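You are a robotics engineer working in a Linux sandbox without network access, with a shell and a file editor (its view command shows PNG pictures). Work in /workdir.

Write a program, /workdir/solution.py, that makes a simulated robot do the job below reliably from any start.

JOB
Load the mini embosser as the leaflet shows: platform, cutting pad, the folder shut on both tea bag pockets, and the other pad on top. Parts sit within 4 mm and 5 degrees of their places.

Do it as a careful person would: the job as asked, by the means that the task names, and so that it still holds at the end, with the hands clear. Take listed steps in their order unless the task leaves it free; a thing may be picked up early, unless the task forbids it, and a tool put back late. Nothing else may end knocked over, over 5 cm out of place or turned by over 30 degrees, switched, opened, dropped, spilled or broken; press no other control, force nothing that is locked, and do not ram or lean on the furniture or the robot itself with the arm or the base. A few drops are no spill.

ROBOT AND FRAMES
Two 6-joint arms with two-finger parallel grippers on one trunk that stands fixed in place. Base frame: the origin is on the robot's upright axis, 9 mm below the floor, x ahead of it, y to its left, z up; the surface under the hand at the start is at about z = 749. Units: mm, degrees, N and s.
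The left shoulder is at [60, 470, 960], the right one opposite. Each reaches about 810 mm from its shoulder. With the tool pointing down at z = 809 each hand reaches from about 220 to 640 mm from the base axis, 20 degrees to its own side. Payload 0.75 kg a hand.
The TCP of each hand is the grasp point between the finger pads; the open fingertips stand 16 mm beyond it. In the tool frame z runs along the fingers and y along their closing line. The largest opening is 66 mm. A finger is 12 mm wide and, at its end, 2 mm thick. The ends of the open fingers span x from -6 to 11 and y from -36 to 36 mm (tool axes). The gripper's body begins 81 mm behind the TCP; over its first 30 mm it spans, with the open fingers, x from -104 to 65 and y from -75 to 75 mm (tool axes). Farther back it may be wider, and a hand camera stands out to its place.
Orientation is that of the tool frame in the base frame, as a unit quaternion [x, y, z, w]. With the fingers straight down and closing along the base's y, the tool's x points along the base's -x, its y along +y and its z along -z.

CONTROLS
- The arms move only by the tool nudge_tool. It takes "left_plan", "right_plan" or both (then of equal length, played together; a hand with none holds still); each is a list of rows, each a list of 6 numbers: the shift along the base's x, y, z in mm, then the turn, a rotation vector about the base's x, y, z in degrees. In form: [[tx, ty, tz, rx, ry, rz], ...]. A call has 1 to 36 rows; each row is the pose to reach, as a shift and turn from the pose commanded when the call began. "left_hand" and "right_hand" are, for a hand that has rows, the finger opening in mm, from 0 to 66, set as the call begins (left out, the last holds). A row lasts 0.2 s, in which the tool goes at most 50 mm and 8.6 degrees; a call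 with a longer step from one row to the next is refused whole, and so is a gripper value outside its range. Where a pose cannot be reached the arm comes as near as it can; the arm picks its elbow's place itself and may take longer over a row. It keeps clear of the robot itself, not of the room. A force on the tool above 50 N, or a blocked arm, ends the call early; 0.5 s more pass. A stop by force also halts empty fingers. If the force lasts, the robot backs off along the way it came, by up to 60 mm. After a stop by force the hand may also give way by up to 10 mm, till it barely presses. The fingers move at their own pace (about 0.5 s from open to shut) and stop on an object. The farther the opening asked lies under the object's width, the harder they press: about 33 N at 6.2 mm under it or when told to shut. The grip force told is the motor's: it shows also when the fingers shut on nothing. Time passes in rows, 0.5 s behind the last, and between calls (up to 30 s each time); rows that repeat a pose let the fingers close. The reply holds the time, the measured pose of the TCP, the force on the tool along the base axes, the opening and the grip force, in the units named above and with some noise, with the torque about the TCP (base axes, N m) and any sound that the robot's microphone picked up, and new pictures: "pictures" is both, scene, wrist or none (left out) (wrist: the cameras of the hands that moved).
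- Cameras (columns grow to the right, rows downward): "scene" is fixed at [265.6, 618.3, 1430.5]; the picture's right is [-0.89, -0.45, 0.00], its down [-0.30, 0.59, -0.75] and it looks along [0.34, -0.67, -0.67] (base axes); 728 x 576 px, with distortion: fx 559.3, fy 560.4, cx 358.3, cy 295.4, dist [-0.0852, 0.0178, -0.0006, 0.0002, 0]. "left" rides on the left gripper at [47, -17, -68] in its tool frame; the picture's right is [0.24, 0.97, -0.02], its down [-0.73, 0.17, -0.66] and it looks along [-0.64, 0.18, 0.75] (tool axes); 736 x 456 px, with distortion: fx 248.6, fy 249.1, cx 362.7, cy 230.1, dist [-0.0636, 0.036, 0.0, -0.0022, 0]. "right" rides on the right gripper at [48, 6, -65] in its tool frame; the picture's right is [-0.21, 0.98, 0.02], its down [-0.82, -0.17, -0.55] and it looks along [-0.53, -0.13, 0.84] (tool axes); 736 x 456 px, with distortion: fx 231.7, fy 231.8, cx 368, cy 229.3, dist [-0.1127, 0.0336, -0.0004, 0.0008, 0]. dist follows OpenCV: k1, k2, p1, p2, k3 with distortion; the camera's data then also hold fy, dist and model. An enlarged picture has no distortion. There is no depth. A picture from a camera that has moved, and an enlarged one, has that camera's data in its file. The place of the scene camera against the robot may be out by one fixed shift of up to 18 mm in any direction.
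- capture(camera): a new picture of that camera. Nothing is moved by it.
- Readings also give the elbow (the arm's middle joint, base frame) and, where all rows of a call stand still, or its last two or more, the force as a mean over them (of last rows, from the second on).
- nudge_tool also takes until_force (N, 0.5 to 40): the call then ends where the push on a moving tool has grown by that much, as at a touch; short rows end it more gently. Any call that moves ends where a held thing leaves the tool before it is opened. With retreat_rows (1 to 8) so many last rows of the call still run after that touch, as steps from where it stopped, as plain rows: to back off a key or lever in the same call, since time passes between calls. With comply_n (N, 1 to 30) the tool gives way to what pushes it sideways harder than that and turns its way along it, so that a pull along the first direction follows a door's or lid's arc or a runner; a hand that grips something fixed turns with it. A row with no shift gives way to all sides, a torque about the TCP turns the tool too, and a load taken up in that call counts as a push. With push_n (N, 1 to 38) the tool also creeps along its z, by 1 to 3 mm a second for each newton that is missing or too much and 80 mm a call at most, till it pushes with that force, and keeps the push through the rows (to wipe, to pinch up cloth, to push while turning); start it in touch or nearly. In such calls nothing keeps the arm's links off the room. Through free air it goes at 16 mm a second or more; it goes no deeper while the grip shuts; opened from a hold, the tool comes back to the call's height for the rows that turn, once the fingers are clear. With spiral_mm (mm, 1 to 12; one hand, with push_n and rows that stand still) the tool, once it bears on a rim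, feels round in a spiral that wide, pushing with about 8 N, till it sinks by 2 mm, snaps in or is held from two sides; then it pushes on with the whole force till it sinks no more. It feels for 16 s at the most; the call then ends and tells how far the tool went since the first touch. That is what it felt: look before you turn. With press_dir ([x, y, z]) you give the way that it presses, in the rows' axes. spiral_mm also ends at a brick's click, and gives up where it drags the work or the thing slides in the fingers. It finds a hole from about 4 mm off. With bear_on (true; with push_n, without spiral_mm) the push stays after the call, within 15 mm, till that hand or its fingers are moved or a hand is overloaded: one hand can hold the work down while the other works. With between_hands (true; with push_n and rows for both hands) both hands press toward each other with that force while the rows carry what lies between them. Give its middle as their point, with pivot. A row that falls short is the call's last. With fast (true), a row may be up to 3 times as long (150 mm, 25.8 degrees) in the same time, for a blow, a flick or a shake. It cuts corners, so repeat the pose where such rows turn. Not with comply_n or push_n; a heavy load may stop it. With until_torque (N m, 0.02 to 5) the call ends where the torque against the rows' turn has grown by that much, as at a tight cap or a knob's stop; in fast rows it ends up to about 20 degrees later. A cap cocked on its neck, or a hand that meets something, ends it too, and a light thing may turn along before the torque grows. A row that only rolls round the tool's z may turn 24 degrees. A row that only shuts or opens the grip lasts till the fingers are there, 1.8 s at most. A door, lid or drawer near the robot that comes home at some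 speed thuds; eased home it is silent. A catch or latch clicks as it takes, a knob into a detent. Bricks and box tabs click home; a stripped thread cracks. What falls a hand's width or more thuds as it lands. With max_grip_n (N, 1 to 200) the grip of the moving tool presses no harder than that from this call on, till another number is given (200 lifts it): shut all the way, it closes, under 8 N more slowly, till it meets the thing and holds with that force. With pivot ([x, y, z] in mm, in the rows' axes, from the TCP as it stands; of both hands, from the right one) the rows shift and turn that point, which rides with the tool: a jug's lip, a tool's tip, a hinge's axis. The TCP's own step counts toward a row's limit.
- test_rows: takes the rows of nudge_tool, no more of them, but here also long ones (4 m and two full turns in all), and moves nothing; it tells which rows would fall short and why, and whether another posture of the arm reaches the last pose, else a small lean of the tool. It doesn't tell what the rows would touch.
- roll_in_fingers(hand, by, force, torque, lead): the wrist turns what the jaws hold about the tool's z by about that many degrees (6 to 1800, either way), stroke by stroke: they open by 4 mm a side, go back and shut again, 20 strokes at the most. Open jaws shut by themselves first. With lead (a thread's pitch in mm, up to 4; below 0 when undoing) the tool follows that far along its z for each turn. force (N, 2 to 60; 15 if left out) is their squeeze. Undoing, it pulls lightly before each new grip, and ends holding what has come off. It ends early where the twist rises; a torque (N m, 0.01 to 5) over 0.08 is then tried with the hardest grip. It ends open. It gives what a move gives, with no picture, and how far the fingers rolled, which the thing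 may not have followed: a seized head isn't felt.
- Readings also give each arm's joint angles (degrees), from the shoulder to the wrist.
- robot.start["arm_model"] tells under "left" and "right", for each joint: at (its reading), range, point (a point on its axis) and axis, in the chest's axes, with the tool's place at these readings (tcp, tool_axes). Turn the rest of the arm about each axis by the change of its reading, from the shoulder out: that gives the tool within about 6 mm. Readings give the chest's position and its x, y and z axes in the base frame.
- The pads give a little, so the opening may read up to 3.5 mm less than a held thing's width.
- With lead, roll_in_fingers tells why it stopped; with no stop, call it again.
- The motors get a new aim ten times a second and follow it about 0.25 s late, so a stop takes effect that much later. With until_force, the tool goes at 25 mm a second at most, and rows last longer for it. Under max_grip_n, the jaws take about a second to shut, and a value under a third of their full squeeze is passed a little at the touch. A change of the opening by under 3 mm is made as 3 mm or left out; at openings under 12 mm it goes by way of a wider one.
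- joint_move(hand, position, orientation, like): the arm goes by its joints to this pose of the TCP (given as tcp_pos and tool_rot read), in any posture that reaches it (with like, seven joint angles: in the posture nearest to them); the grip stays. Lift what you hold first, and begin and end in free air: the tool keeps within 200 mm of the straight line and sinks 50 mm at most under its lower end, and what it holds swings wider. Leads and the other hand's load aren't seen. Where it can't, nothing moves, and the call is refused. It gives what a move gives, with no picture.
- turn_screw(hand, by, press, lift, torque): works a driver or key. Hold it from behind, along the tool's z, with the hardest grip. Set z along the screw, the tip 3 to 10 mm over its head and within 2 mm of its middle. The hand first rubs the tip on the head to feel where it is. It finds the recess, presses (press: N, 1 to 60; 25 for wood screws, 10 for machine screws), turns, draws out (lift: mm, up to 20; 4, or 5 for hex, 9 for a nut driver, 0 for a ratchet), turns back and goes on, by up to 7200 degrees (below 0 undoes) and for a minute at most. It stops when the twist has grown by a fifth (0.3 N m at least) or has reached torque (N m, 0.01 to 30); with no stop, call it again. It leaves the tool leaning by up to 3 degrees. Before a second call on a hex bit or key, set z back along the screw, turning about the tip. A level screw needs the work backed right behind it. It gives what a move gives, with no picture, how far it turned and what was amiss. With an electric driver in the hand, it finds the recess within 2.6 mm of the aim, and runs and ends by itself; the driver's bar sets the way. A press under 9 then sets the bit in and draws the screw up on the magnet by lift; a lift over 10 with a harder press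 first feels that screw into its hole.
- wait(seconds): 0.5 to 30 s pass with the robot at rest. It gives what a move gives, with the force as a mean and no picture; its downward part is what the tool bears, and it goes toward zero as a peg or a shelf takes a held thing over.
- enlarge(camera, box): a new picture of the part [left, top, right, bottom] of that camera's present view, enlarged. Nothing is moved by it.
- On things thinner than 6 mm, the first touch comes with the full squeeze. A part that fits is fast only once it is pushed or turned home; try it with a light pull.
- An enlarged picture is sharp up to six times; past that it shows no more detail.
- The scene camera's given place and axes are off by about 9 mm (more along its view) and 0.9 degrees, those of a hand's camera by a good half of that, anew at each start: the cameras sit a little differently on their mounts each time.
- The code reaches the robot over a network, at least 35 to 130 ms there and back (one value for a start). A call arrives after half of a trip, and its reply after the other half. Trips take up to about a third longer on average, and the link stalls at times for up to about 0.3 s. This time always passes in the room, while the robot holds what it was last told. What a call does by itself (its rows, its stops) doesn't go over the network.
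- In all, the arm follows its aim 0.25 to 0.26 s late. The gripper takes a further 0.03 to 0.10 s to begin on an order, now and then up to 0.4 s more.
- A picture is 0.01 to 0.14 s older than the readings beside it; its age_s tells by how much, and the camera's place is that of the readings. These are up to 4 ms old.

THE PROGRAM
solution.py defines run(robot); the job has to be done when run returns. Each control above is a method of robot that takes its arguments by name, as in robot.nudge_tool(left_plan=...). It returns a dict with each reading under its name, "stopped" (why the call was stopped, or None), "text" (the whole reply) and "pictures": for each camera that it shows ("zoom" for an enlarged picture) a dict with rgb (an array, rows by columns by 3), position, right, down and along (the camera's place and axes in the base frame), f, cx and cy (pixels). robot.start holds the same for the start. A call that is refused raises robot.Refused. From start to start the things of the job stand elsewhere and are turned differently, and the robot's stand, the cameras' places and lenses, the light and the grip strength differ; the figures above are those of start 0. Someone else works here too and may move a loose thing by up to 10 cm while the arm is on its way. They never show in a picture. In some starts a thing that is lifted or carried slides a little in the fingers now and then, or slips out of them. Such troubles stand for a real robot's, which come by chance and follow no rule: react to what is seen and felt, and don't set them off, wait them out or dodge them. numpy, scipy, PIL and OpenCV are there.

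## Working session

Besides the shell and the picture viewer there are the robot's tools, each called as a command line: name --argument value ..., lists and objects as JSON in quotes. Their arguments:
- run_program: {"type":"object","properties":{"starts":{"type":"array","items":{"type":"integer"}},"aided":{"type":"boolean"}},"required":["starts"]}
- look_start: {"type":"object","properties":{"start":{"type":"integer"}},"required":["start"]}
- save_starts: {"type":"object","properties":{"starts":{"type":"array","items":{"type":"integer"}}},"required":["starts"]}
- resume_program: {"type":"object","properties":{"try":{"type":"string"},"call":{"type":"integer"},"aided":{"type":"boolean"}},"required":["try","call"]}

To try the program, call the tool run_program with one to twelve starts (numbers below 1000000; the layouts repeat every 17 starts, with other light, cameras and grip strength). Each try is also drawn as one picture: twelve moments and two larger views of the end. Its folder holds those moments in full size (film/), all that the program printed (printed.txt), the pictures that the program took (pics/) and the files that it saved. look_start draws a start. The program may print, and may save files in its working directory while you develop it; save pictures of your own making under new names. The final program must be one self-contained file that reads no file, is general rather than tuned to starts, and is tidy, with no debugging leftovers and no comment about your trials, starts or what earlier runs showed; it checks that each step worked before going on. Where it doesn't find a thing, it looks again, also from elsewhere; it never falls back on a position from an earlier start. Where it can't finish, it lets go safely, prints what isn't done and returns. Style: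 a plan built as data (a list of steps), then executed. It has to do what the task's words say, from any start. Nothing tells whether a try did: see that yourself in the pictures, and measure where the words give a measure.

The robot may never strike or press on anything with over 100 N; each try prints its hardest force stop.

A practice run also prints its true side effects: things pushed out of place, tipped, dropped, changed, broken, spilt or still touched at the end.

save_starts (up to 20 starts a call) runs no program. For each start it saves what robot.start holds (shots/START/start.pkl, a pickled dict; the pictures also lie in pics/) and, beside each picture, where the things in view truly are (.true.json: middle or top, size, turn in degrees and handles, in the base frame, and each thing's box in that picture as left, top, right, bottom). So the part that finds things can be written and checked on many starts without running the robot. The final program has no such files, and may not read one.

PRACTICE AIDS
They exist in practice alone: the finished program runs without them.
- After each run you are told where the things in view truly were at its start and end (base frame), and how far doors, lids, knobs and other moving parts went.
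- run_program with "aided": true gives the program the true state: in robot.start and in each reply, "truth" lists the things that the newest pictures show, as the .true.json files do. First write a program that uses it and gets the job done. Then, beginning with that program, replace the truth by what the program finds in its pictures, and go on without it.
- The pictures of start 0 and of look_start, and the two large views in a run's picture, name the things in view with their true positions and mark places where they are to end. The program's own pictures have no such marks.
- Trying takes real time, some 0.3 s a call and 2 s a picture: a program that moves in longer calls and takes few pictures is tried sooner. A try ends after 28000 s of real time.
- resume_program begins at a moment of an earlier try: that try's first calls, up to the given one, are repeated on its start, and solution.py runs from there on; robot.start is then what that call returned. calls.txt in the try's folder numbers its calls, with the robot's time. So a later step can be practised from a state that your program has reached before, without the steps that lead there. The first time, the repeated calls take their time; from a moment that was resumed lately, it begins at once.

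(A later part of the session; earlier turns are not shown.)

```bash
cd /workdir && cat src/g_arm.py src/h_parts.py
```

```text
# ---------------------------------------------------------------- moving an arm

class Trouble(Exception):
    """A step did not go as planned."""


def tip_pose(place, yaw=0.0, lean=0.0, roll=0.0):
    """Fingers down and closing along v, camera toward -u; lean takes the wrist toward +u, roll toward -v."""
    return pose(place, rot((0, 0, yaw)) @ rot((roll, 0, 0)) @ np.diag([-1.0, 1, -1]) @ rot((0, lean, 0)))


def line_of(start, end, step, turn):
    """Poses from one to the other, the first left out."""
    way = between(start, end)
    count = int(max(1, np.ceil(norm(way[:3]) / step), np.ceil(norm(way[3:]) / turn)))
    return [moved(start, way * (i + 1) / count) for i in range(count)]


class Arm:
    """One arm, steered by the true pose of its fingertips in the board frame."""

    def __init__(self, robot, side):
        self.robot, self.side = robot, side
        self.chain = Chain(robot.start, side)
        self.read(robot.start)
        view = View(robot.start["pictures"][side])
        self.focal = view.focal[0]
        self.sight = unit(view.rays(np.mgrid[:view.rows:2, :view.cols:2][::-1].reshape(2, -1).T + .5)).astype(np.float32)
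        self.sight = self.sight.reshape((view.rows + 1) // 2, -1, 3)
        self.model = Calibration(self.chain, flat(*WORKSPACE, -90), inv(self.tool @ pose(TIP)) @ view.told)
        self.command = self.joints + self.chain.sag(self.joints)
        self.heading = np.zeros(6)
        # For each joint: its steady lag, its dead band and its passing jitter, with their covariance.
        self.servo = np.c_[np.zeros(6), DEAD_BAND, np.zeros(6)]
        self.servo_doubt = np.array([np.diag([.4, .03 + .12 * band, jitter]) ** 2
                                     for band, jitter in zip(DEAD_BAND, JOINT_JITTER)])

    def read(self, reply):
        side = self.side
        self.tool = pose(reply[side + "_tcp_pos"], Rotation.from_quat(reply[side + "_tool_rot"]).as_matrix())
        self.joints = self.chain.solve(self.tool, np.array(reply[side + "_joint angles"], float)[self.chain.real])[0]
        self.opening = float(reply[side + "_opening"])
        self.squeeze = float(reply[side + "_grip_force"])

    @property
    def tip(self):
        return self.model.tip(self.joints)

    def posture(self, goal):
        """The joints for a pose, with elbow up and wrist unflipped; None if it is out of easy reach."""
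        tool = inv(self.model.base) @ goal
        shoulder = self.chain.points[1]
        hand = norm(self.chain.tool[:3, 3] - self.chain.points[4]) + TIP[2]
        reach = tool[:3, 3] - tool[:3, 2] * hand - shoulder
        if norm(reach) > 602:
            return None
        swing = np.degrees(np.arctan2(reach[1], reach[0]))
        seed = np.array([swing * self.chain.axes[0, 2], 35, 80, 0, 66, 0])
        first = self.model.tip(seed)
        first_axes = rot(np.degrees(np.cross(first[:3, 2], goal[:3, 2]))) @ first[:3, :3]
        spin = self.chain.links(seed)[2][5] @ self.chain.forward(seed)[:3, 2]
        seed[5] = spin * yaw_of(first_axes.T @ goal[:3, :3])
        joints, miss = seed, 0.0
        for via in line_of(self.model.tip(seed), goal, 100, 20):
            joints, miss = self.model.joints_for(via, joints)
        joints[5] = wrap(joints[5])
        return joints if miss < .1 and self.easy(joints, 1.5) else None

    def easy(self, joints, margin):
        """Whether the joints are off their limits, with neither elbow nor wrist stretched straight."""
        limits = self.chain.limits
        return bool((joints > limits[:, 0] + margin).all() and (joints < limits[:, 1] - margin).all()
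                    and joints[2] > 20 + 5 * margin and joints[4] > 6 + 5 * margin)

    def move(self, *goals, step=25.0, turn=6.0, grip=None, look=False):
        """Goes through the poses along straight lines; gives a picture from the end if asked to look."""
        path, joints, here = [], self.joints, self.tip
        for goal in goals:
            for via in line_of(here, goal, step, turn):
                joints, miss = self.model.joints_for(via, joints)
                if miss > 1 or not self.easy(joints, 0):
                    raise Trouble(f"the {self.side} arm cannot reach {np.round(via[:3, 3])}")
                path.append(joints)
            here = goal
        return self.follow(path, grip, look)

    def swing(self, goal, floor=0.0, grip=None, look=False):
        """Goes to a pose by the joints, so that the wrist unwinds; the tips keep above `floor` on the way."""
        end = self.posture(goal)
        if end is None:
            raise Trouble(f"the {self.side} arm cannot reach {np.round(goal[:3, 3])}")
        start, origin = self.joints, self.tip[:3, 3]
        count = int(max(2, np.abs(end - start).max() / 6, norm(goal[:3, 3] - origin) / 25)) + 1
        path = []
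        for share in np.linspace(0, 1, count + 1)[1:]:
            joints = start + (end - start) * share
            place = origin + (goal[:3, 3] - origin) * share
            place[2] = max(place[2], min(floor, goal[2, 3] + 40 * count * (1 - share)))
            straight = self.model.joints_to(place, joints)
            path.append(straight if self.easy(straight, 0) else joints)
        return self.follow(path, grip, look)

    def follow(self, path, grip, look):
        """Plays joint angles, leading each joint by its dead band."""
        if np.abs(path[-1] - ([self.joints] + path)[-2]).max() > 1:
            before = ([self.joints] + path)[-2]
            path = path[:-1] + [before + (path[-1] - before) * share for share in (.55, .85, 1)]
        commands, heading, last = [], self.heading, self.joints
        for count, joints in enumerate(path):
            turned = np.where(np.abs(joints - last) > .04, np.sign(joints - last), heading)
            lead = self.servo[:, 0] + self.servo[:, 1] * turned + self.servo[:, 2] * .75 * .9 ** count
            if np.abs(turned - heading)[1] > .5:
                commands.append(last + self.chain.sag(last) + lead - .15 * self.servo[:, 1] * turned)
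            commands.append(joints + self.chain.sag(joints) + lead)
            heading, last = turned, np.where(np.abs(joints - last) > .04, joints, last)
        start = self.joints
        reply = self.send(commands, grip, look)
        self.learn(heading, start, len(path))
        return self.picture(reply) if look else None

    def send(self, commands, grip, look):
        side, reply, options = self.side, None, {}
        poses, here = [], self.chain.forward(self.command)
        for command in commands:
            poses += line_of(here, self.chain.forward(command), 45, 7)
            here = poses[-1]
        poses.append(here)
        if grip is not None:
            options[side + "_hand"] = float(np.clip(grip, 0, WIDE_OPEN))
        origin = self.chain.forward(self.command)
        while poses:
            rows = []
            while poses and len(rows) < 36 and (not rows or norm(np.array(rows[-1][3:])) < 100):
                here = poses.pop(0)
                rows.append(between(origin, here).tolist())
            if look and not poses:
                options["pictures"] = "wrist"
            reply = self.robot.nudge_tool(**{side + "_plan": rows}, **options)
            self.read(reply)
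            origin = here
            if reply["stopped"]:
                self.command = self.joints + self.chain.sag(self.joints) + self.servo[:, 0]
                self.servo_doubt[:, 0, 0] += 1
                self.heading = np.zeros(6)
                raise Trouble(f"the {side} arm was stopped: {reply['stopped']}")
        self.command = commands[-1]
        return reply

    def learn(self, heading, start, rows):
        """Updates each joint's lag and dead band from where it came to rest."""
        lag = self.command - self.joints - self.chain.sag(self.joints)
        travel = self.joints - start
        fade = .75 * .9 ** (rows - 1)
        for j in range(6):
            decay = np.diag([1, 1, fade])
            state = decay @ self.servo[j]
            drift = min(.03 + .012 * np.abs(travel).max(), .3)
            doubt = decay @ self.servo_doubt[j] @ decay + np.diag(
                [drift ** 2, (.25 * drift * DEAD_BAND[j]) ** 2, JOINT_JITTER[j] ** 2 * (1 - fade ** 2)])
            slack = (lag[j] - state[0] - state[2]) / state[1]
            self.heading[j] = heading[j] if abs(travel[j]) > .05 or rows > 3 else np.clip(slack, -1, 1)
            if abs(self.heading[j]) == 1:
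                row = np.array([1, self.heading[j], 1])
                gain = doubt @ row / (row @ doubt @ row + .04 ** 2)
                state = state + gain * (lag[j] - row @ state)
                doubt = doubt - np.outer(gain, row @ doubt)
            state[1] = np.clip(state[1], .5 * DEAD_BAND[j], 1.6 * DEAD_BAND[j])
            self.servo[j], self.servo_doubt[j] = state, doubt

    def settle(self, goal, within=(1.0, .6, .7), tries=7):
        """Corrects the pose till it is within these distances (along, across the jaws, up) of the goal."""
        across = unit(goal[:3, 1] * (1, 1, 0))
        axes = np.array([np.cross(across, (0, 0, 1)), across, (0, 0, 1)])
        for attempt in range(tries + 1):
            miss = between(self.tip, goal)
            off = max((np.abs(axes @ miss[:3]) / within).max(), abs(miss[5]) / within[1], norm(miss[3:]) / (2 * within[1]))
            if off < 1 + .08 * attempt or attempt == tries:
                return off
            self.move(goal, step=8)

    def jaws(self, opening):
        """Sets the fingers and waits for them."""
        self.read(self.robot.nudge_tool(**{self.side + "_plan": [[0.0] * 6] * 2, self.side + "_hand": float(opening)}))

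    def look(self):
        return self.picture(self.robot.capture(camera=self.side))

    def picture(self, reply):
        """The hand camera's view with its pose in the board frame; each one also betters the calibration."""
        view = View(reply["pictures"][self.side])
        view.opening = self.opening
        view.clear = ~cv2.resize(self.finger_mask().astype(np.uint8), (view.cols, view.rows),
                                 interpolation=cv2.INTER_NEAREST).astype(bool)
        found = find_camera(view, self.model.camera(self.joints)[0], self.model.doubt(self.joints))
        if found is not None:
            self.model.add(self.joints, *found)
        view.located, view.joints = found is not None, self.joints
        view.frame, view.tip = self.model.camera(self.joints)[0], self.tip
        return view

    def finger_mask(self):
        to_camera = inv(self.model.mount)
        margin = .012 if self.model.finger_sightings else .05
        mask = np.zeros(self.sight.shape[:2], bool)
        for side in (-1, 1):
            within = []
            for start, end, outward in FINGER_OUTLINE:
                start, end, out = carry(to_camera, (np.array([start, end, np.add(start, outward)])
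                                                    + (0, self.opening / 2, 0)) * (1, side, 1))
                normal = unit(np.cross(start, end))
                within.append(self.sight @ (normal * np.sign(normal @ out)).astype(np.float32) < margin)
            mask |= within[0] & within[1] & (within[2] | within[3])
        return mask


# ---------------------------------------------------------------- finding the parts

class Kind(NamedTuple):
    """A flat part. Its pose is that of the middle of its top, with x along its length."""
    name: str
    length: float
    width: float
    thickness: float
    corner: float       # how much of each edge is lost to its corners
    shade: tuple        # the range of its brightness, as the log of a multiple of the board's
    opacity: float = 1.0
    sense: int = 0      # 1 if it is always brighter than what lies round it
    green: bool = False


PLATFORM = Kind("platform", 146, 58, 13.5, 3, (.15, 3))
PAD = Kind("cutting pad", 146, 58, 3, 7, (0, .5), .45)
FOLDER = Kind("folder", 132, 57.4, 2, 2, (.45, 3), .9, sense=1)
FLAP = Kind("flap", 132, 56, 2, 2, (0, 3), .4)
POCKET = Kind("pocket", 58, 44, 1, 2, (-1, 3), green=True)
HINGE = (0.0, 27.8, 1.0)


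def flap_pose(folder, angle):
    """The flap's inner face when it stands open by that angle."""
    return folder @ pose(HINGE, rot((180 - angle, 0, 0))) @ pose((0, 28.5, -1))


def outline(kind, frame, eye, bow=0.0):
    """Probes round a part as seen from the eye: its far, near, right and left edge."""
    eye, probes = carry(inv(frame), eye), []
    half = np.array([kind.length, kind.width, 0]) / 2
    for out in np.array([(0, 1, 0), (0, -1, 0), (1, 0, 0), (-1, 0, 0)]):
        along = np.abs(out[[1, 0, 2]]) * half
        edge = stroke(out * half - along, out * half + along, out, 3.5, kind.corner)
        if (eye - out * half) @ out > 0:
            edge[::1 if kind.thickness < 5 else 2, :, 2] -= kind.thickness
        edge[..., 2] += bow * np.cos(np.pi * edge[..., 1] / kind.width)
        probes.append(edge)
    return [carry(frame, edge) for edge in probes]


def fit_part(views, kind, frame, doubt, reaches=(7, 4, 3)):
    """A part's pose fitted to its edges, and how well its worst edge is borne out, from 0 to 1.

    The doubt is that of its shift and turn in its own axes, and of its bow.
    """
    def probes(step, view):
        return np.vstack(outline(kind, frame @ moved(np.eye(4), step[:6]), view.frame[:3, 3], step[6]))

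    step, _, met, seen = fit_edges(views, probes, np.zeros(7), np.maximum(doubt, .01), reaches, kind.sense)
    ends = np.cumsum([len(edge) for edge in outline(kind, frame, frame[:3, 3])])[:-1]
    shares = [hits.sum() / tries.sum() for hits, tries in zip(np.split(met, ends), np.split(seen, ends))
              if tries.sum() > 5]
    return frame @ moved(np.eye(4), step[:6]), (min(shares) + np.mean(shares)) / 2 if len(shares) > 2 else 0.0


class Chart:
    """Several views laid together on a level plane: edge directions, and colours against the board's."""

    CELL = 2.0

    def __init__(self, views, middle, half):
        self.corner = np.array([middle[0] - half[0], middle[1] - half[1], middle[2]])
        total = count = 0
        for view in views:
            fine, valid = view.from_above(pose(middle), *half, self.CELL / 2)
            plain = cv2.morphologyEx(np.log(fine + 12), cv2.MORPH_OPEN, np.ones((4, 4), np.uint8), anchor=(1, 1))
            plain = cv2.GaussianBlur(np.roll(plain, (1, 1), (0, 1)), (0, 0), 1.3)[::2, ::2]
            valid = cv2.erode(valid.astype(np.uint8), np.ones((9, 9), np.uint8))[::2, ::2, None]
            down, right = np.gradient(plain, axis=(0, 1))
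            twice = ((right + 1j * down) ** 2).mean(2)
            twice /= np.abs(twice) + .022 ** 2
            total = total + np.dstack([twice.real, twice.imag, plain - view.ground()]) * valid
            count = count + valid.astype(np.float32)
        mean = (total / np.maximum(count, 1)).astype(np.float32)
        self.edges, self.colour, self.valid = mean[..., :2], mean[..., 2:], count[..., 0] > 0

    def matches(self, kind):
        """Where the colour is the part's."""
        shade = self.colour.mean(2)
        green = self.colour[..., 1] - self.colour[..., 0] > .25
        return (shade > kind.shade[0]) & (shade < kind.shade[1]) & (green == kind.green)

    def candidates(self, kind, count):
        """The likeliest level poses of a part."""
        size = int(np.hypot(kind.length, kind.width) / 2 / self.CELL) + 2
        grid = lattice(size * self.CELL, size * self.CELL, self.CELL)[..., :2]
        colour = np.where(self.valid, self.matches(kind), .5).astype(np.float32)
        yaws, scores = np.arange(-90, 90, 3), []
        for yaw in yaws:
            x, y = np.moveaxis(np.abs(grid @ rot((0, 0, yaw))[:2, :2]) - (kind.length / 2, kind.width / 2), 2, 0)
            facing = self.edges @ rot((0, 0, 2 * yaw))[:2, 0].astype(np.float32)
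            terms = [(np.where(self.valid, np.maximum(sign * facing, 0) ** 2, .2).astype(np.float32),
                      np.exp(-.5 * (across / 1.3) ** 2) * (along < -kind.corner))
                     for sign, across, along in ((1, x, y), (-1, y, x))] + [(colour, (x < -2) & (y < -2))]
            scores.append(np.prod([cv2.filter2D(image, -1, (mask / mask.sum()).astype(np.float32))
                                   for image, mask in terms], 0))
        best, turn = np.max(scores, 0) * self.valid, np.argmax(scores, 0)
        for _ in range(count):
            row, col = np.unravel_index(best.argmax(), best.shape)
            yield flat(*(self.corner + np.array([col, row, 0]) * self.CELL), yaws[turn[row, col]])
            cv2.circle(best, (int(col), int(row)), int(.3 * kind.width / self.CELL), 0, -1)


def surface(views, frame, half_x, half_y):
    """A patch's brightness against the board's, its greenness, and how much print it bears."""
    found = []
    for view in views:
        colours, valid = view.from_above(frame, half_x, half_y, .8)
        if valid.mean() > .6:
            colours = np.log(colours + 12) - view.ground()
            grey = cv2.blur(colours.mean(2), (2, 2))
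            ink = cv2.morphologyEx(grey, cv2.MORPH_BLACKHAT, np.ones((1, 9), np.uint8))
            found.append((np.median(grey[valid]), np.median((colours[..., 1] - colours[..., 0])[valid]),
                          np.percentile(ink[valid], 70)))
    return np.median(found, 0) if found else np.full(3, np.nan)


def flap_contrast(views, folder, angle):
    """How plainly the flap's free edges show where they would be at that angle, from 0 to 1."""
    steps = [0.0]
    for view in views:
        far, _, right, left = outline(FLAP, flap_pose(folder, angle), view.frame[:3, 3])
        slopes, _, _, seen = edge_profiles(view, np.vstack([far, right, left]), 3)
        steps += list(np.minimum(norm(slopes.sum(1) / 4)[seen] / .25, 1))
    return float(np.mean(steps))


def identify(views, kind, frame):
    """The pose turned the right way round if what lies there looks like that part, or None.

    The platform's title and the folder's flap are on the +y side, a pocket's notch is at its +x end.
    """
    shade, green, _ = surface(views, frame, kind.length / 2 - 4, kind.width / 2 - 4)
    if not kind.shade[0] < shade < kind.shade[1] or (green > .25) != kind.green:
        return None
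    ways = sorted((frame, frame @ flat(0, 0, 0, 180)), key=lambda way: abs(yaw_of(way)))
    if kind is POCKET:
        signs = [-surface(views, way @ pose((22, 0, 0)), 4, 14)[1] for way in ways]
        return ways[np.argmax(signs)] if np.ptp(signs) > .15 else None
    titles = [surface(views, way @ pose((0, 15.5, 0)), 54, 4)[2] for way in ways]
    if (np.ptp(titles) > .07) != (kind is PLATFORM):
        return None
    if kind is FOLDER:
        flaps = [flap_contrast(views, way, 180) for way in ways]
        return ways[np.argmax(flaps)] if np.ptp(flaps) > .15 else None
    return ways[np.argmax(titles)] if kind is PLATFORM else ways[0]


def confirm(views, kind, guess):
    """The pose of a part that lies about there, level or tipped, with its edges' score; or None."""
    frame, score = fit_part(views, kind, guess, (4, 4, 5, 0, 0, 4, 0), (9, 5, 3))
    if score < .75:
        for tip in ((0, 0, 0), (22, 0, 0), (-22, 0, 0), (0, 14, 0), (0, -14, 0)):
            other, better = fit_part(views, kind, guess @ pose((0, 0, norm(tip) / 2), rot(tip)),
                                     (8, 8, 8, 8, 8, 5, 0), (14, 9, 5, 3))
            if better > score + .12:
                frame, score = other, better - .1
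    frame = identify(views, kind, frame) if score > .6 and frame[2, 3] > kind.thickness - 5 else None
    return None if frame is None else (frame, score)


def search(views, kind, middle, half, count=3):
    """The poses of all parts of a kind that show in a region, the surest first."""
    found = filter(None, (confirm(views, kind, guess) for guess in Chart(views, middle, half).candidates(kind, count)))
    frames = []
    for frame, _ in sorted(found, key=lambda pair: -pair[1]):
        if all(norm(frame[:2, 3] - other[:2, 3]) > .6 * kind.width for other in frames):
            frames.append(frame)
    return frames


def new_layer(before, after, kind, place):
    """The pose of a pale layer that was laid near its place between two views from one spot, or None."""
    half, cell = (kind.length / 2 + 30, kind.width / 2 + 24), .5
    (old, was_seen), (new, is_seen) = (view.from_above(place, *half, cell) for view in (before, after))
    old, new = (cv2.GaussianBlur(image, (0, 0), 1.2) for image in (old, new))
    valid = cv2.erode((was_seen & is_seen).astype(np.uint8), np.ones((7, 7), np.uint8)).astype(bool)
    grid = lattice(*half, cell)[..., :2]

    def beyond(yaw):
        return (np.abs(grid @ rot((0, 0, yaw))[:2, :2]) - (kind.length / 2, kind.width / 2)).max(2)

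    core = valid & (beyond(0) < -8)
    if core.sum() < 1000:
        return None
    old *= np.median(((new + 12) / (old + 12))[valid & (beyond(0) > 8)], 0)
    veiled = old * (1 - kind.opacity)
    veiled += np.median((new - veiled)[core], 0)
    bare, covered = (norm(np.log((new + 12) / np.maximum(model + 12, 1))) / np.sqrt(3) for model in (old, veiled))
    gain = ((bare - covered) / (bare + covered + .04) * valid).astype(np.float32)
    best = (0.0, None)
    for yaw in np.arange(-15, 15.1, .75):
        mask = np.clip(.5 - beyond(yaw) / cell, 0, 1).astype(np.float32)
        score = cv2.filter2D(gain, -1, mask / mask.sum(), borderType=cv2.BORDER_CONSTANT)
        if score.max() > best[0]:
            best = (score.max(), place @ flat(*grid.reshape(-1, 2)[score.argmax()], 0, yaw))
    return best[1] if best[0] > .12 else None
```

```bash
cd /workdir && cat src/i_bench.py src/j_carry.py
```

```text
# ---------------------------------------------------------------- looking round the board

class Bench:
    """Both arms, what is in their way, and where the loose parts were last seen."""

    # Where each hand looks from at first, as (u, v, z, yaw, lean, roll), the postures well apart.
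    ROUNDS = {"left": ((-235, -100, 130, 180, 30, 0), (-260, -60, 100, 140, 15, 0), (-235, -100, 110, 90, 10, 0),
                       (-235, -110, 100, 10, 0, 0), (-235, -100, 90, 190, 30, 15), (-235, -115, 70, 180, 35, 0)),
              "right": ((220, -50, 130, 0, 30, 0), (240, 100, 120, 0, 30, 15), (180, 20, 110, 90, 0, 0),
                        (50, 50, 130, -10, 45, 15), (-60, -100, 100, 0, 40, 10), (40, -100, 80, 0, 35, 0),
                        (220, -60, 70, 0, 42, 0))}

    def __init__(self, robot):
        self.left, self.right = Arm(robot, "left"), Arm(robot, "right")
        self.loose = {}         # for each kind, the poses of those that still lie about
        self.laid = []          # the poses of the parts on the stack, from the bottom up
        self.stands = []        # where parts lay raised on sticks, with their kinds
        self.flap_up = False
        self.put_back = None    # while a part is held: the tip's pose where it was taken
        self.stack_view = None

    def note_laid(self, kind, frame):
        self.laid.append(frame)
        del self.loose.get(kind, [])[:1]

    def floor_under(self, kind, frame):
        """How low the fingers may go beside a part."""
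        underside = frame[2, 3] - kind.thickness
        if self.near_embosser(frame) and underside > RAIL_TOP - 6:
            return max(underside + .3, RAIL_TOP + 1)
        return -.5

    def let_go(self, kind):
        """After a mishap: opens the hands and draws them back."""
        arm = self.left if kind is FOLDER and self.right.opening > 20 else self.right
        if self.put_back is not None and self.loose.get(kind):
            self.loose[kind][0] = arm.tip
        self.put_back = None
        for arm in (self.right, self.left):
            if arm.opening < 50:
                arm.jaws(arm.opening + 12)
        self.park(self.left)

    def obstacles(self):
        boxes = [*EMBOSSER, LEAFLET, ((-400, -400, -50), (500, 400, 8))]
        if self.laid:
            u, v, top = self.laid[0][0, 3], BED_V, self.laid[-1][2, 3]
            boxes.append(((u - 73, v - 29, 0), (u + 73, v + 29, top)))
            if self.flap_up:
                boxes.append(((u - 68, v + 25, 0), (u + 68, v + 34, top + 59)))
        return boxes

    def fits(self, arm, tip):
        """Whether the arm can take a pose with its hand touching nothing."""
        hand = carry(tip, HAND)
        return (not any(inside(hand, box, 5).any() for box in self.obstacles())
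                and not inside(carry(inv(arm.model.base), hand), STAND, 3).any() and arm.posture(tip) is not None)

    def travel(self, arm, goal, **options):
        """Takes an empty hand to a pose, high over whatever stands on its way."""
        here = arm.tip
        if norm(between(here, goal)[:2]) < 40 and norm(between(here, goal)[3:]) < 25 and not self.near_embosser(goal):
            return arm.move(goal, **options)
        floor = 125 if self.near_embosser(here) or self.near_embosser(goal) else 65
        if here[2, 3] < floor - 15:
            arm.move(shifted(here, v=-10, z=floor - 10 - here[2, 3]))
        return arm.swing(goal, floor, **options)

    @staticmethod
    def near_embosser(frame):
        return frame[1, 3] > -10 and -260 < frame[0, 3] < 135

    def look_at(self, arm, point, farther=0.0):
        """A view of a point from above, between the open fingers."""
        yaw, side = (0, 1) if arm is self.right else (180, -1)
        for roll, lean in product((0, 12, 24, 36), (42, 30, 15, 0)):
            axes = tip_pose((0, 0, 0), yaw, lean, side * roll)[:3, :3]
            upward = unit(axes @ arm.model.mount[:3, 3])
            height = max(55, .48 * arm.focal - 95) + farther
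            if self.near_embosser(pose(point)):
                height = max(height, (122 - point[2]) / upward[2])
            goal = pose(point + upward * height, axes)
            if self.fits(arm, goal):
                return self.travel(arm, goal, grip=WIDE_OPEN, look=True)
        raise Trouble(f"the {arm.side} hand cannot look at {np.round(point)}")

    def go_round(self, arm):
        """Views of one hand's side of the board; the first round also calibrates the arm."""
        stops = [tip_pose(stop[:3], *stop[3:]) for stop in self.ROUNDS[arm.side]]
        toward_middle = -np.sign(stops[0][0, 3])
        for along, across in ((60, 60), (120, 40), (40, 0), (-20, 90), (60, 130), (140, 110)):
            first = shifted(stops[0], toward_middle * along, across, 25)
            if not arm.model.sightings and arm.posture(first) is not None:
                arm.swing(first, 150, grip=WIDE_OPEN, look=True)
        if not arm.model.sightings:
            raise Trouble(f"the {arm.side} hand's camera does not find the board")
        views = [arm.swing(stop, 125, grip=WIDE_OPEN, look=True) for stop in stops if arm.posture(stop) is not None]
        arm.model.add_fingers(views)
        return views

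    def survey(self):
        """Looks over the whole board and notes where the loose parts lie."""
        self.park(self.right)
        views = self.go_round(self.left)
        self.park(self.left)
        self.loose[FOLDER] = self.lying(views, FOLDER, (-170, -20), (200, 180))
        views = self.go_round(self.right)
        for kind in (PLATFORM, PAD, POCKET):
            self.loose[kind] = self.lying(views, kind, (110, 0), (280, 200))
        self.stands += [(kind, frame) for kind, frames in self.loose.items() for frame in frames
                        if frame[2, 3] > kind.thickness + 5]

    def park(self, arm):
        if arm.model.sightings:
            self.travel(arm, tip_pose((-340, -70, 180), 160, 10) if arm is self.left else tip_pose((170, -70, 170), 0, 25))

    def lying(self, views, kind, middle, half, levels=None, others=True):
        """The parts of a kind that show in a region, but for those already laid."""
        frames = []
        for level in levels or sorted({kind.thickness, max(kind.thickness, 12)}):
            frames += [frame for frame in search(views, kind, (*middle, level), half, 4)
                       if all(norm(between(frame, other)[:3]) > 20 for other in frames + self.laid[3:5 * others])]
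        return frames

    def find(self, arm, kind):
        """Goes and looks for a loose part, first where one was last seen; gives its pose and the view."""
        for again in (False, True):
            if again:
                self.survey()
            for last in list(self.loose[kind]):
                point = np.r_[last[:2, 3], min(last[2, 3], 25)]
                for farther, half in ((0, 110), (60, 190)):
                    view = self.look_at(arm, point, farther)
                    frames = self.lying([view], kind, point[:2], (half, half))
                    if frames:
                        self.loose[kind][0] = min(frames, key=lambda frame: norm(frame[:2, 3] - point[:2]))
                        return self.loose[kind][0], view
                self.loose[kind].pop(0)
        raise Trouble(f"no {kind.name} is to be seen")


# ---------------------------------------------------------------- laying a part that is held by its edges

class Grip(NamedTuple):
    """How the right hand takes a part by its long edges and lets it go again."""
    along: float        # from the part's middle toward the wrist
    depth: float        # of the fingers' heels under its top
    leans: tuple
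    before: float       # the openings to come with, to hold with and to let go with
    shut: float
    after: float
    drop: float         # how high it is let go, so that the heels clear what lies below
    rolls: tuple        # how far it may be tipped toward the robot then
    askew: tuple = (0,)     # how far the hand may be tipped against it when taking it


GRIPS = {PLATFORM: Grip(14, 7.5, (42, 30, 15), WIDE_OPEN, 50, WIDE_OPEN, 1, (0, 4, 8, 12), (0, 4, -4, 8, -8)),
         PAD: Grip(4, 7, (42, 30), WIDE_OPEN, 57, WIDE_OPEN, 5, (0, 4, 8, 12, 16)),
         POCKET: Grip(2, 5.5, (35, 42), 54, 43, 47, 7, (30, 34))}


def grasp(grip, lean):
    """The tip's pose in the part's frame."""
    return tip_pose((grip.along * (lean > 0), 0, -grip.depth), 0, lean) @ inv(pose(HEEL))


def tipped(kind, frame, roll):
    """A part's pose tipped up about its near edge."""
    return frame @ pose((0, -kind.width / 2, 0), rot((roll, 0, 0))) @ pose((0, kind.width / 2, 0))


def overlap(kind, frame, other_kind, other, margin):
    points = carry(inv(other) @ frame, lattice(kind.length / 2, kind.width / 2, 2))[..., :2]
    return bool((np.abs(points) < (other_kind.length / 2 + margin, other_kind.width / 2 + margin)).all(-1).any())


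def choose_way(bench, kind, lying, place):
    """The grasp, the tip's pose for it and where the part is let go.

    If no grasp serves at both ends, that is a free spot on the board where it can be taken anew.
    """
    arm, grip = bench.right, GRIPS[kind]

    def fits(tip, rise):
        return bench.fits(arm, tip) and arm.posture(shifted(tip, z=rise)) is not None

    def is_free(spot):
        others = [(other, frame) for other, frames in bench.loose.items() for frame in frames
                  if other is not kind or norm(between(frame, lying)[:2]) > 30]
        return not any(overlap(kind, spot, *other, 10) for other in others + bench.stands)

    direct = [(lean, tipped(kind, place, roll)) for roll, lean in product(grip.rolls, grip.leans)
              if lean > 32 or roll == 0]
    spots = [flat(u, v, kind.thickness) for u, v in ((255, 80), (55, -25), (-120, -55), (135, -70), (255, 120))]
    by_a_spot = [(0, spot) for spot in spots if is_free(spot)]
    for askew, (lean, end) in product(grip.askew, direct + by_a_spot):
        held = grasp(grip, lean)
        first = lying @ pose(held[:3, 3], rot((askew, 0, 0)) @ held[:3, :3])
        if (lean == 0 or abs(yaw_of(lying)) < 100) and fits(first, 35) and fits(end @ held, grip.drop + 10):
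            if lean == 0 or abs(arm.posture(first)[5] - arm.posture(end @ held)[5]) < 150:
                return held, first, end
    raise Trouble(f"the {kind.name} lies where it cannot be taken")


def seen_again(views, kind, frame):
    """A part's pose bettered by these views, or None if the last of them does not show it there."""
    loose = 3 * (tilt_of(frame) > 4)
    now, score = fit_part(views[-1:], kind, frame, (3, 3, .7, 0, 0, 3, 0))
    if score < .5:
        return None
    if norm(between(frame, now)) > 2.5:
        return now
    return fit_part(views, kind, now, (1, 1, 2, loose, loose, 1, 0), (4, 3))[0]


def take(bench, kind, lying, views, place):
    """Grips a part and lifts it clear; gives the grasp and where it is to be let go."""
    arm, grip = bench.right, GRIPS[kind]
    held, first, end = choose_way(bench, kind, lying, place)
    aim = inv(lying) @ first
    bench.travel(arm, shifted(first, z=35), grip=grip.before)
    for height in (grip.depth + 16, grip.depth + 5):
        arm.move(shifted(lying @ aim, z=height), step=10)
        if height < grip.depth + 10:
            arm.settle(shifted(lying @ aim, z=height), (2, 1, 2))
        if views:
            views.append(arm.look())
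            lying = seen_again(views, kind, lying)
            if lying is None:
                raise Trouble(f"the {kind.name} is no longer where it was")
    goal = lying @ aim
    floor = bench.floor_under(kind, lying)
    goal = shifted(goal, z=max(0, floor - carry(goal, HEEL)[2]))
    arm.move(goal, step=5)
    arm.settle(goal, (2, 1, .7), tries=4)
    arm.jaws(grip.shut)
    if arm.opening < max(grip.shut - 1, kind.width - 3):
        raise Trouble(f"the fingers missed the {kind.name}")
    bench.put_back = arm.tip
    return shifted(held, *between(aim, inv(lying) @ arm.tip)[:3] * (1, 0, 1)), end


def in_hand(arm, view, kind, held):
    """The grasp as the view shows it, and how far the part's lower end hangs under its middle."""
    frame, score = fit_part([view], kind, view.tip @ inv(held), (6, 1, 2, 2, 6, 2, 3 * (kind is POCKET)), (16, 9, 5, 3))
    if score < .45 or arm.opening < kind.width - 3.5:
        raise Trouble(f"the {kind.name} is not in the hand")
    slid = (inv(frame) @ view.tip)[:3, 3] - held[:3, 3]
    pitch = (inv(view.tip @ inv(held)) @ frame)[2, 0]
    return shifted(held, slid[0], 0, slid[2] * (kind is PLATFORM)), abs(pitch) * kind.length / 2


def lay(bench, step, lying):
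    """Brings a part to its place, from the board or from where it lies amiss on the stack."""
    arm, kind, grip, views = bench.right, step.kind, GRIPS[step.kind], []
    if lying is None:
        lying, view = bench.find(arm, kind)
        views = [view]
    held, end = take(bench, kind, lying, views, step.place)
    onto_stack = bench.near_embosser(end)
    stops = [shifted(lying, z=20 if views else 6)]
    if views and onto_stack:
        gate = shifted(end, 165) if lying[0, 3] > 150 and lying[1, 3] > 20 else shifted(end, 20, -78)
        stops.append(shifted(gate, z=grip.drop + 10))
    droop = 0.0
    for stop in stops:
        held, droop = in_hand(arm, arm.move(shifted(stop @ held, z=droop), step=15, look=True), kind, held)
    goal = shifted(end @ held, z=grip.drop)
    if onto_stack:
        arm.move(shifted(goal, z=7 + droop), step=12)
    else:
        arm.swing(shifted(goal, z=20))
        arm.move(shifted(goal, z=7), step=10)
    arm.settle(shifted(goal, z=7), (2, .8, 2))
    if kind.opacity == 1:
        goal = shifted(end @ in_hand(arm, arm.look(), kind, held)[0], z=grip.drop)
    arm.move(goal, step=5)
    arm.settle(goal, tries=4)
    arm.jaws(grip.after)
    bench.put_back = None
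    arm.move(shifted(arm.tip, 8, -tilt_of(end) / 2, 25), step=10)
    if not onto_stack:
        bench.loose[kind][0] = end
        lay(bench, step, None)
```

```bash
cd /workdir && cat src/k_folder.py src/l_plan.py devlog.py devrun.py dev.py show.py tr.py brief.sh build.sh
```

```text
# ---------------------------------------------------------------- the folder

# The right hand's pose when it pinches the flap, seen from the hinge with y along the flap.
FLAP_PINCH = turned((-90, 0, 0)) @ tip_pose((30, 2, 36), 0, 47)
PINCH_SLIP = 5.0        # how far the base slides out of the fingers as they turn it into their line


def check_pinch(arm):
    if not .45 < arm.opening < 3:
        raise Trouble(f"the {arm.side} hand does not hold the folder")


def scoop(bench, folder):
    """Pinches the base's left end with the left hand and lifts it; gives the tip's pose in the folder's frame."""
    arm, opening = bench.left, 24
    end, yaw = (1, -30) if abs(yaw_of(folder)) > 90 else (-1, 160)

    def at(inward, up, lean=56):
        axes = (levelled(folder) @ tip_pose((0, 0, 0), yaw, lean) @ flat(0, 0, 0, 90))[:3, :3]
        point = carry(folder, (end * (FOLDER.length / 2 - inward), 11, 0)) + (0, 0, up)
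        return pose(point - axes[:, 1] * opening / 2, axes)

    bench.travel(arm, at(-10, 45), grip=opening, look=True)
    arm.move(at(-10, 2))
    arm.settle(at(-10, 2), (3, 2, 2))
    arm.move(at(-10, -10), step=5)
    arm.settle(at(-10, -10), (3, 2, 1))
    arm.move(at(9, -10), step=4, look=True)
    arm.jaws(0)
    bench.put_back = arm.tip
    x, y, _ = carry(inv(levelled(folder)), arm.tip[:3, 3])
    arm.move(at(15, 35, 65), at(20, 75, 65), step=8, look=True)
    check_pinch(arm)
    return tip_pose((x + end * PINCH_SLIP, y, -1), yaw, 90) @ flat(0, 0, 0, 90)


def hand_over(bench, held):
    """Passes the folder from the left hand, which has its base, to the right, which takes its flap."""
    left, right = bench.left, bench.right
    if held[0, 3] < 0:
        offers = [pose((u, -115, 65)) @ turned((0, 7, 0), (65, 0, 0)) for u in (-90, -60, -120)]
    else:
        offers = [pose((u, -80, 90)) @ turned((0, 0, -90), (0, -80, 0)) for u in (-110, -80, -140)]
    pinch, back = pose(HINGE) @ FLAP_PINCH, pose((0, 0, -55))
    offers = [offer for offer in offers if all(arm.posture(offer @ tip @ way) is not None
                                               for arm, tip in ((left, held), (right, pinch)) for way in (np.eye(4), back))]
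    if not offers:
        raise Trouble("the hands cannot meet")
    goal = offers[0] @ held
    left.swing(goal, goal[2, 3] + 15, look=True)
    left.settle(goal, (3, 3, 3))
    check_pinch(left)
    goal = left.tip @ inv(held) @ pinch
    right.swing(goal @ back @ back, 130, grip=40)
    right.move(goal @ back, look=True)
    right.move(goal, step=15)
    right.settle(goal, (1.5, 1.5, 1.5))
    right.look()
    right.jaws(0)
    check_pinch(right)
    left.jaws(30)
    left.move(left.tip @ back, look=True)
    bench.park(left)


def flap_hold(folder, roll, y=HINGE[1], z=HINGE[2], x=0.0):
    """The right tip's pose on the upright flap, with the hinge at that point of the folder's frame."""
    return folder @ pose((x, y, z), rot((90 + roll, 0, 0))) @ FLAP_PINCH


def lay_folder(bench, step, lying):
    """Lays the folder's base on the stack and leaves the flap upright, where the hinge's friction holds it."""
    arm, place = bench.right, step.place
    roll = next((roll for roll in (0, 4, 8, 12) if arm.posture(flap_hold(place, roll, 32, 20)) is not None), 16)
    if lying is None:
        bench.park(arm)
        hand_over(bench, scoop(bench, bench.find(bench.left, FOLDER)[0]))
        arm.swing(flap_hold(place, roll, -140, 50, 15), look=True)
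        check_pinch(arm)
        arm.move(flap_hold(place, roll, -60, 44, 10), look=True)
        arm.move(*(flap_hold(place, roll, *point) for point in ((5, 44, 8), (20, 33, 6), (27, 15, 3))), step=8, look=True)
    else:
        goal = flap_hold(lying, roll)
        bench.travel(arm, goal @ pose((0, 0, -50)), grip=24)
        arm.move(goal, step=10)
        arm.settle(goal)
        arm.jaws(0)
        check_pinch(arm)
        arm.move(shifted(goal, z=5), step=4)
    goal = flap_hold(place, roll, z=5)
    arm.move(goal, step=4)
    arm.settle(goal, tries=4)
    arm.look()
    check_pinch(arm)
    arm.jaws(14)
    bench.put_back, bench.flap_up = None, True
    if roll > 4:
        arm.move(pose(flap_hold(place, 0, HINGE[1] + 6, 5)[:3, 3], flap_hold(place, roll + 5)[:3, :3]), step=3)
    arm.move(shifted(arm.tip, 37, 0, 34), step=10, look=True)


def shut_flap(bench, step, lying):
    """Leads the flap down with its top edge loose between the fingers."""
    arm, folder = bench.right, bench.laid[2]

    def at(angle, depth, least_roll):
        axes = tip_pose((0, 0, 0), 0, 40, np.clip(85 - angle, least_roll, 55))[:3, :3]
        edge = carry(flap_pose(np.eye(4), angle), (10, FLAP.width / 2, 0))
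        return folder @ pose(edge + axes @ (0, 8, depth) * (0, 1, 1), axes)

    roll = next((roll for roll in (15, 20, 25) if arm.posture(at(88, -20, roll)) is not None), 30)
    bench.travel(arm, at(88, -25, roll), grip=16, look=True)
    arm.settle(at(88, -25, roll), (3, 2, 3))
    arm.move(at(88, 18, roll), step=8, look=True)
    arm.move(*(at(angle, depth, roll) for angle, depth in ((75, 18), (60, 18), (45, 18), (30, 18), (20, 12), (10, 4))),
             step=5, look=True)
    arm.move(shifted(at(6, 0, roll), v=-15), step=3, look=True)
    bench.flap_up = False
    arm.move(shifted(arm.tip, 10, -20, 40))


# ---------------------------------------------------------------- the plan

def see_part(bench, step, before, after):
    """An opaque part's pose on the stack."""
    frames = bench.lying([after], step.kind, step.place[:2, 3], (110, 60), [step.place[2, 3]], step.kind is POCKET)
    return min(frames, key=lambda frame: norm(between(frame, step.place)[:2]), default=None)


def see_layer(bench, step, before, after):
    return new_layer(before, after, step.kind, step.place)


class Step(NamedTuple):
    what: str
    act: Callable
    check: Callable
    kind: Kind
    place: np.ndarray       # of the part's top, in the board frame


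PLAN = [
    Step("the platform on the embosser's bed", lay, see_part, PLATFORM, flat(STACK_U, BED_V, 43.7)),
    Step("a cutting pad on the platform", lay, see_layer, PAD, flat(STACK_U, BED_V, 46.7)),
    Step("the open folder on the pad", lay_folder, see_layer, FOLDER, flat(STACK_U, BED_V + .7, 48.7)),
    Step("the inner pocket in the folder", lay, see_part, POCKET, flat(STACK_U - 31.4, BED_V, 49.7)),
    Step("the outer pocket in the folder", lay, see_part, POCKET, flat(STACK_U + 31.4, BED_V, 49.7)),
    Step("the folder shut", shut_flap, see_layer, FLAP, flat(STACK_U, BED_V, 52.7)),
    Step("the other pad on top", lay, see_layer, PAD, flat(STACK_U, BED_V, 55.7)),
]


def carry_out(bench, step):
    """Works at one step till a look at the stack shows it done."""
    stack = (STACK_U, BED_V, 50.0)
    before, lying = bench.stack_view or bench.look_at(bench.right, stack), None
    for attempt in range(4):
        try:
            step.act(bench, step, lying)
        except Trouble as trouble:
            print(f"{step.what}: {trouble}")
            bench.let_go(step.kind)
        bench.stack_view = bench.look_at(bench.right, stack)
        lying = step.check(bench, step, before, bench.stack_view)
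        if lying is not None:
            off = between(step.place, lying)
            if max(norm(off[:2]), abs(off[5])) < 2.5 + .3 * attempt or step.kind in (POCKET, FLAP):
                bench.note_laid(step.kind, lying)
                return
    raise Trouble("it did not work in several attempts")


def run(robot):
    bench, steps = Bench(robot), list(PLAN)
    try:
        bench.survey()
        while steps:
            carry_out(bench, steps[0])
            steps.pop(0)
    except Trouble as trouble:
        print(f"Stopped, as {trouble}. Not done: {'; '.join(step.what for step in steps)}.")
    bench.park(bench.right)


# ---- development logging (never part of the final program)
import pickle, traceback, time
np.set_printoptions(precision=2, suppress=True, linewidth=200)
DEV = {"views": [], "calls": 0, "log": open("dev.txt", "w"), "replies": []}
def say(*a):
    print(f"[{DEV['calls']}]", *a, file=DEV["log"], flush=True)
class Logged:
    def __init__(self, robot):
        self._r = robot; self.start = robot.start; self.Refused = robot.Refused
    def __getattr__(self, name):
        f = getattr(self._r, name)
        def call(**k):
            DEV["calls"] += 1
            r = f(**k)
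            DEV["last"] = r
            DEV["replies"].append((DEV["calls"], name, {a: b for a, b in r.items() if a not in ("pictures",)}))
            t = r.get("text", "")
            if r.get("stopped") or "sound" in t or "hear" in t: say("!!", r.get("stopped"), [l for l in t.splitlines() if "sound" in l or "hear" in l])
            return r
        return call
_picture = Arm.picture
def _logged_picture(self, reply):
    v = _picture(self, reply)
    p = reply["pictures"][self.side]
    v.call = DEV["calls"]
    DEV["views"].append(dict(call=DEV["calls"], side=self.side, pic={a: b for a, b in p.items() if a != "rgb"}, frame=v.frame, tip=v.tip,
        joints=v.joints, opening=v.opening, located=v.located, clear=np.packbits(v.clear), truth=reply.get("truth"),
        jpg=cv2.imencode(".png", np.asarray(p["rgb"])[..., :3])[1]))
    return v
Arm.picture = _logged_picture
def dev_run(body, robot):
    t = time.process_time()
    try: body(Logged(robot))
    except Exception:
        say(traceback.format_exc()); print(traceback.format_exc()[-400:])
    finally:
        say("cpu", time.process_time() - t)
        pickle.dump(dict(views=DEV["views"], replies=DEV["replies"], start={a: b for a, b in robot.start.items() if a != "pictures"}), open("views.pkl", "wb"))

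def checkpoint(name, *arms):
    out = []
    for a in arms:
        d = {k: v for k, v in vars(a).items() if k not in ("robot", "chain", "model")}
        out.append((d, vars(a.chain), {k: v for k, v in vars(a.model).items() if k != "chain"}))
    pickle.dump(out, open(name + ".ckpt", "wb")); say("checkpoint", name)
def restore(robot, path):
    arms = []
    for d, c, m in pickle.load(open(path, "rb")):
        a = Arm.__new__(Arm); vars(a).update(d); a.robot = robot
        a.chain = Chain.__new__(Chain); vars(a.chain).update(c)
        a.model = Calibration.__new__(Calibration); vars(a.model).update(m); a.model.chain = a.chain
        arms.append(a)
    return arms

# ---- development: log the steps against the truth (never part of the final program)
import builtins
def print(*a, **k):
    if 'file' in k: return builtins.print(*a, **k)
    say('PRINT', *a)
DEV['T'] = {}
def true_now(name, near=None):
    st = DEV['start'].get('truth')
    if not st: return ''
    b = [t for t in st if 'board' in t['name']][0]; B = inv(flat(*b['centre'], b['yaw']))
    for c, n, r in DEV['replies'][::-1]:
        ts = [t for t in r.get('truth') or [] if name in t['name']]
        if ts:
            t = ts[0] if near is None else min(ts, key=lambda t: norm(carry(B, t['centre']) - near[:3, 3]))
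            return f"TRUE{carry(B, t['centre']).round()} {wrap(t['yaw'] - b['yaw']) if 'yaw' in t else ''} t{t.get('tilt', '')} {t.get('now', '')}"
def tname(kind): return {'folder': 'embossing folder'}.get(kind.name, kind.name)
def fs(f): return None if f is None else f"{f[:3, 3].round(1)} {yaw_of(f):.1f} t{tilt_of(f):.0f}"
def wrapf(name, after):
    f = globals()[name]
    def g(*a, **k):
        r = f(*a, **k); after(r, *a); return r
    globals()[name] = g
wrapf('take', lambda r, bench, kind, lying, *a: say('took', kind.name, fs(lying), true_now(tname(kind), lying), 'open', bench.right.opening, bench.right.squeeze, 'held', r[0][:3, 3], 'end', fs(r[1])))
wrapf('in_hand', lambda r, arm, view, kind, held: say(' hand', (r[0][:3, 3] - held[:3, 3]).round(1), 'droop %.1f' % r[1], fs(view.tip @ inv(r[0])), true_now(tname(kind), view.tip)))
wrapf('scoop', lambda r, bench, folder: say('scooped', fs(folder), '->', fs(bench.left.tip @ inv(r)), true_now('embossing folder')))
wrapf('check_pinch', lambda r, arm: say(' pinch', arm.side, arm.opening, fs(arm.tip @ inv(pose(HINGE) @ FLAP_PINCH) @ pose((0, 56.3, -1))) if arm.side == 'right' else '', true_now('flap')))
for _n in ('see_part', 'see_layer'):
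    wrapf(_n, lambda r, bench, step, b, a: say('CHECK', step.kind.name, (b.call, a.call), fs(r), true_now(tname(step.kind), step.place), true_now('flap') if bench.flap_up else '', true_now('embossing folder') if step.kind is FLAP else ''))
PLAN = [s._replace(act=globals()[s.act.__name__], check=globals()['see_part' if s.kind in (PLATFORM, POCKET) else 'see_layer']) for s in PLAN]
def save_bench(name, bench):
    checkpoint(name, bench.left, bench.right)
    pickle.dump({k: v for k, v in dict(loose={a.name: b for a, b in bench.loose.items()}, laid=bench.laid, stands=[(a.name, b) for a, b in bench.stands], flap_up=bench.flap_up).items()}, open(name + '.bench', 'wb'))
wrapf('carry_out', lambda r, bench, step: save_bench(f'step{len(bench.laid)}', bench))
_run = run
def run(robot):
    DEV['start'] = robot.start
    dev_run(_run, robot)
import glob,pickle,json,time,sys
from mont import mont
for _f in ['src/a_head.py']+[f for f in sorted(glob.glob('src/*.py')) if f!='src/a_head.py']:
    exec(compile(open(_f).read(),_f,'exec'))
np.set_printoptions(precision=2,suppress=True,linewidth=200)
def board_of(truth):
    b=[t for t in truth if 'board' in t['name']][0]
    return flat(*b['centre'],b['yaw'])
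def u8(a,g=1): return np.clip(a*g,0,255).astype(np.uint8)
def reading(r,h): return pose(r[h+'_tcp_pos'],Rotation.from_quat(r[h+'_tool_rot']).as_matrix())
def draw(v,probes,im=None,col=(255,0,0),r=8):
    if im is None: im=u8(255*(v.rgb/255)**.7)
    pts=probes[:,0] if np.ndim(probes)==3 else probes
    for p in v.pixels(pts):
        if p[0]>-100: cv2.circle(im,tuple(np.round(p*8).astype(int).tolist()),r,col,-1,cv2.LINE_AA,3)
    return im
def load_views(run):
    d=pickle.load(open(glob.glob(f'runs/{run}*/views.pkl')[0] if '/' not in run else run,'rb'));out=[]
    for m in d['views']:
        out.append(Lazy(m))
    return out,d
class Lazy:
    def __init__(s,m): s.m=m; s.call=m['call']; s.side=m['side']
    def __call__(s):
        m=s.m;v=View(dict(m['pic'],rgb=cv2.imdecode(m['jpg'],1)))
        for k in('call','side','frame','tip','joints','opening','located','truth'): setattr(v,k,m[k])
        v.clear=np.unpackbits(m['clear'])[:v.rows*v.cols].reshape(v.rows,v.cols).astype(bool)
        return v
def fake_arm(s,side):
    class Rb: pass
    rb=Rb();rb.start=pickle.load(open(f'shots/{s}/start.pkl','rb'));T={}
    for c in('scene','left','right'):
        for t in json.load(open(f'shots/{s}/pics/000_{c}.true.json'))['things']: T[t['name']]=t
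    b=T['grey project board'];R=Arm(rb,side);R.model.board=flat(*b['centre'],b['yaw']);R.T=T
    return R
KINDS={'mini platform':'PLATFORM','mini cutting pad':'PAD','mini embossing folder':'FOLDER','small tea bag pocket':'POCKET'}
def truths(truth,d):
    b=[t for t in d['start']['truth'] if 'board' in t['name']][0];B=inv(flat(*b['centre'],b['yaw']));out=[]
    for t in truth or []:
        if t['name'] in KINDS:
            k=globals()[KINDS[t['name']]];c=carry(B,t['centre'])
            out.append((k,flat(c[0],c[1],c[2]+k.thickness/2,wrap(t['yaw']-b['yaw']))@pose((0,.7*(k is FOLDER),0)),t['tilt']))
    return out
def rect(v,P,hu,hv,cell=.4):
    im,ok=v.from_above(P,hu,hv,cell);return u8(im*(.4+.6*ok[...,None]))[::-1].copy()
from dev import *
run=sys.argv[1];V,d=load_views(run);calls=[int(a) for a in sys.argv[3:]];scale=float(sys.argv[2])
print([(v.call,v.side[0]) for v in V if min(calls)-3<=v.call<=max(calls)+3])
ims=[]
for l in V:
    if l.call in calls:
        v=l();im=u8(255*(v.rgb/255)**.7);cv2.putText(im,f'{v.call}',(5,28),0,1,(255,0,0),2);ims.append(im)
        print(v.call,v.side,v.tip[:3,3],v.opening,v.located)
mont(ims,'my/a.png',2 if scale>.7 else 3,scale)
from dev import *
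V,d=load_views(sys.argv[1]);b=[t for t in d['start']['truth'] if 'board' in t['name']][0];B=inv(board_of(d['start']['truth']));a,z=int(sys.argv[2]),int(sys.argv[3])
for c,n,r in d['replies']:
    if a<=c<=z and r.get('truth'):
        print(c,' | '.join(f"{t['name'].split()[-1]} {carry(B,t['centre']).round().astype(int).tolist()} {wrap(t['yaw']-b['yaw']) if 'yaw' in t else ''} {t.get('tilt','')} {t.get('now','')}"+(f" piv{carry(B,t['pivot']).round().astype(int).tolist()} ax{(B[:3,:3]@t['axis']).round(2).tolist()}" if 'pivot' in t else '') for t in r['truth'] if any(k in t['name'] for k in sys.argv[4:])))
cat runs/$1*/dev.txt | sed 's/T mini embossing//; s/T mini folder//; s/T mini//; s/T small tea bag//' | sed -E 's/^\[[0-9]*\]    +/@/' | tr '\n' ' ' | sed -E 's/ (\[[0-9]+\] )/\n\1/g; s/@/|/g'; echo
#!/bin/bash
# usage: build.sh [extra files] ; concatenates src + extras into solution.py
cd /workdir; cat src/a_head.py $(LC_ALL=C ls src/*.py | grep -v a_head) "$@" > solution.py; python3 -m py_compile solution.py
```

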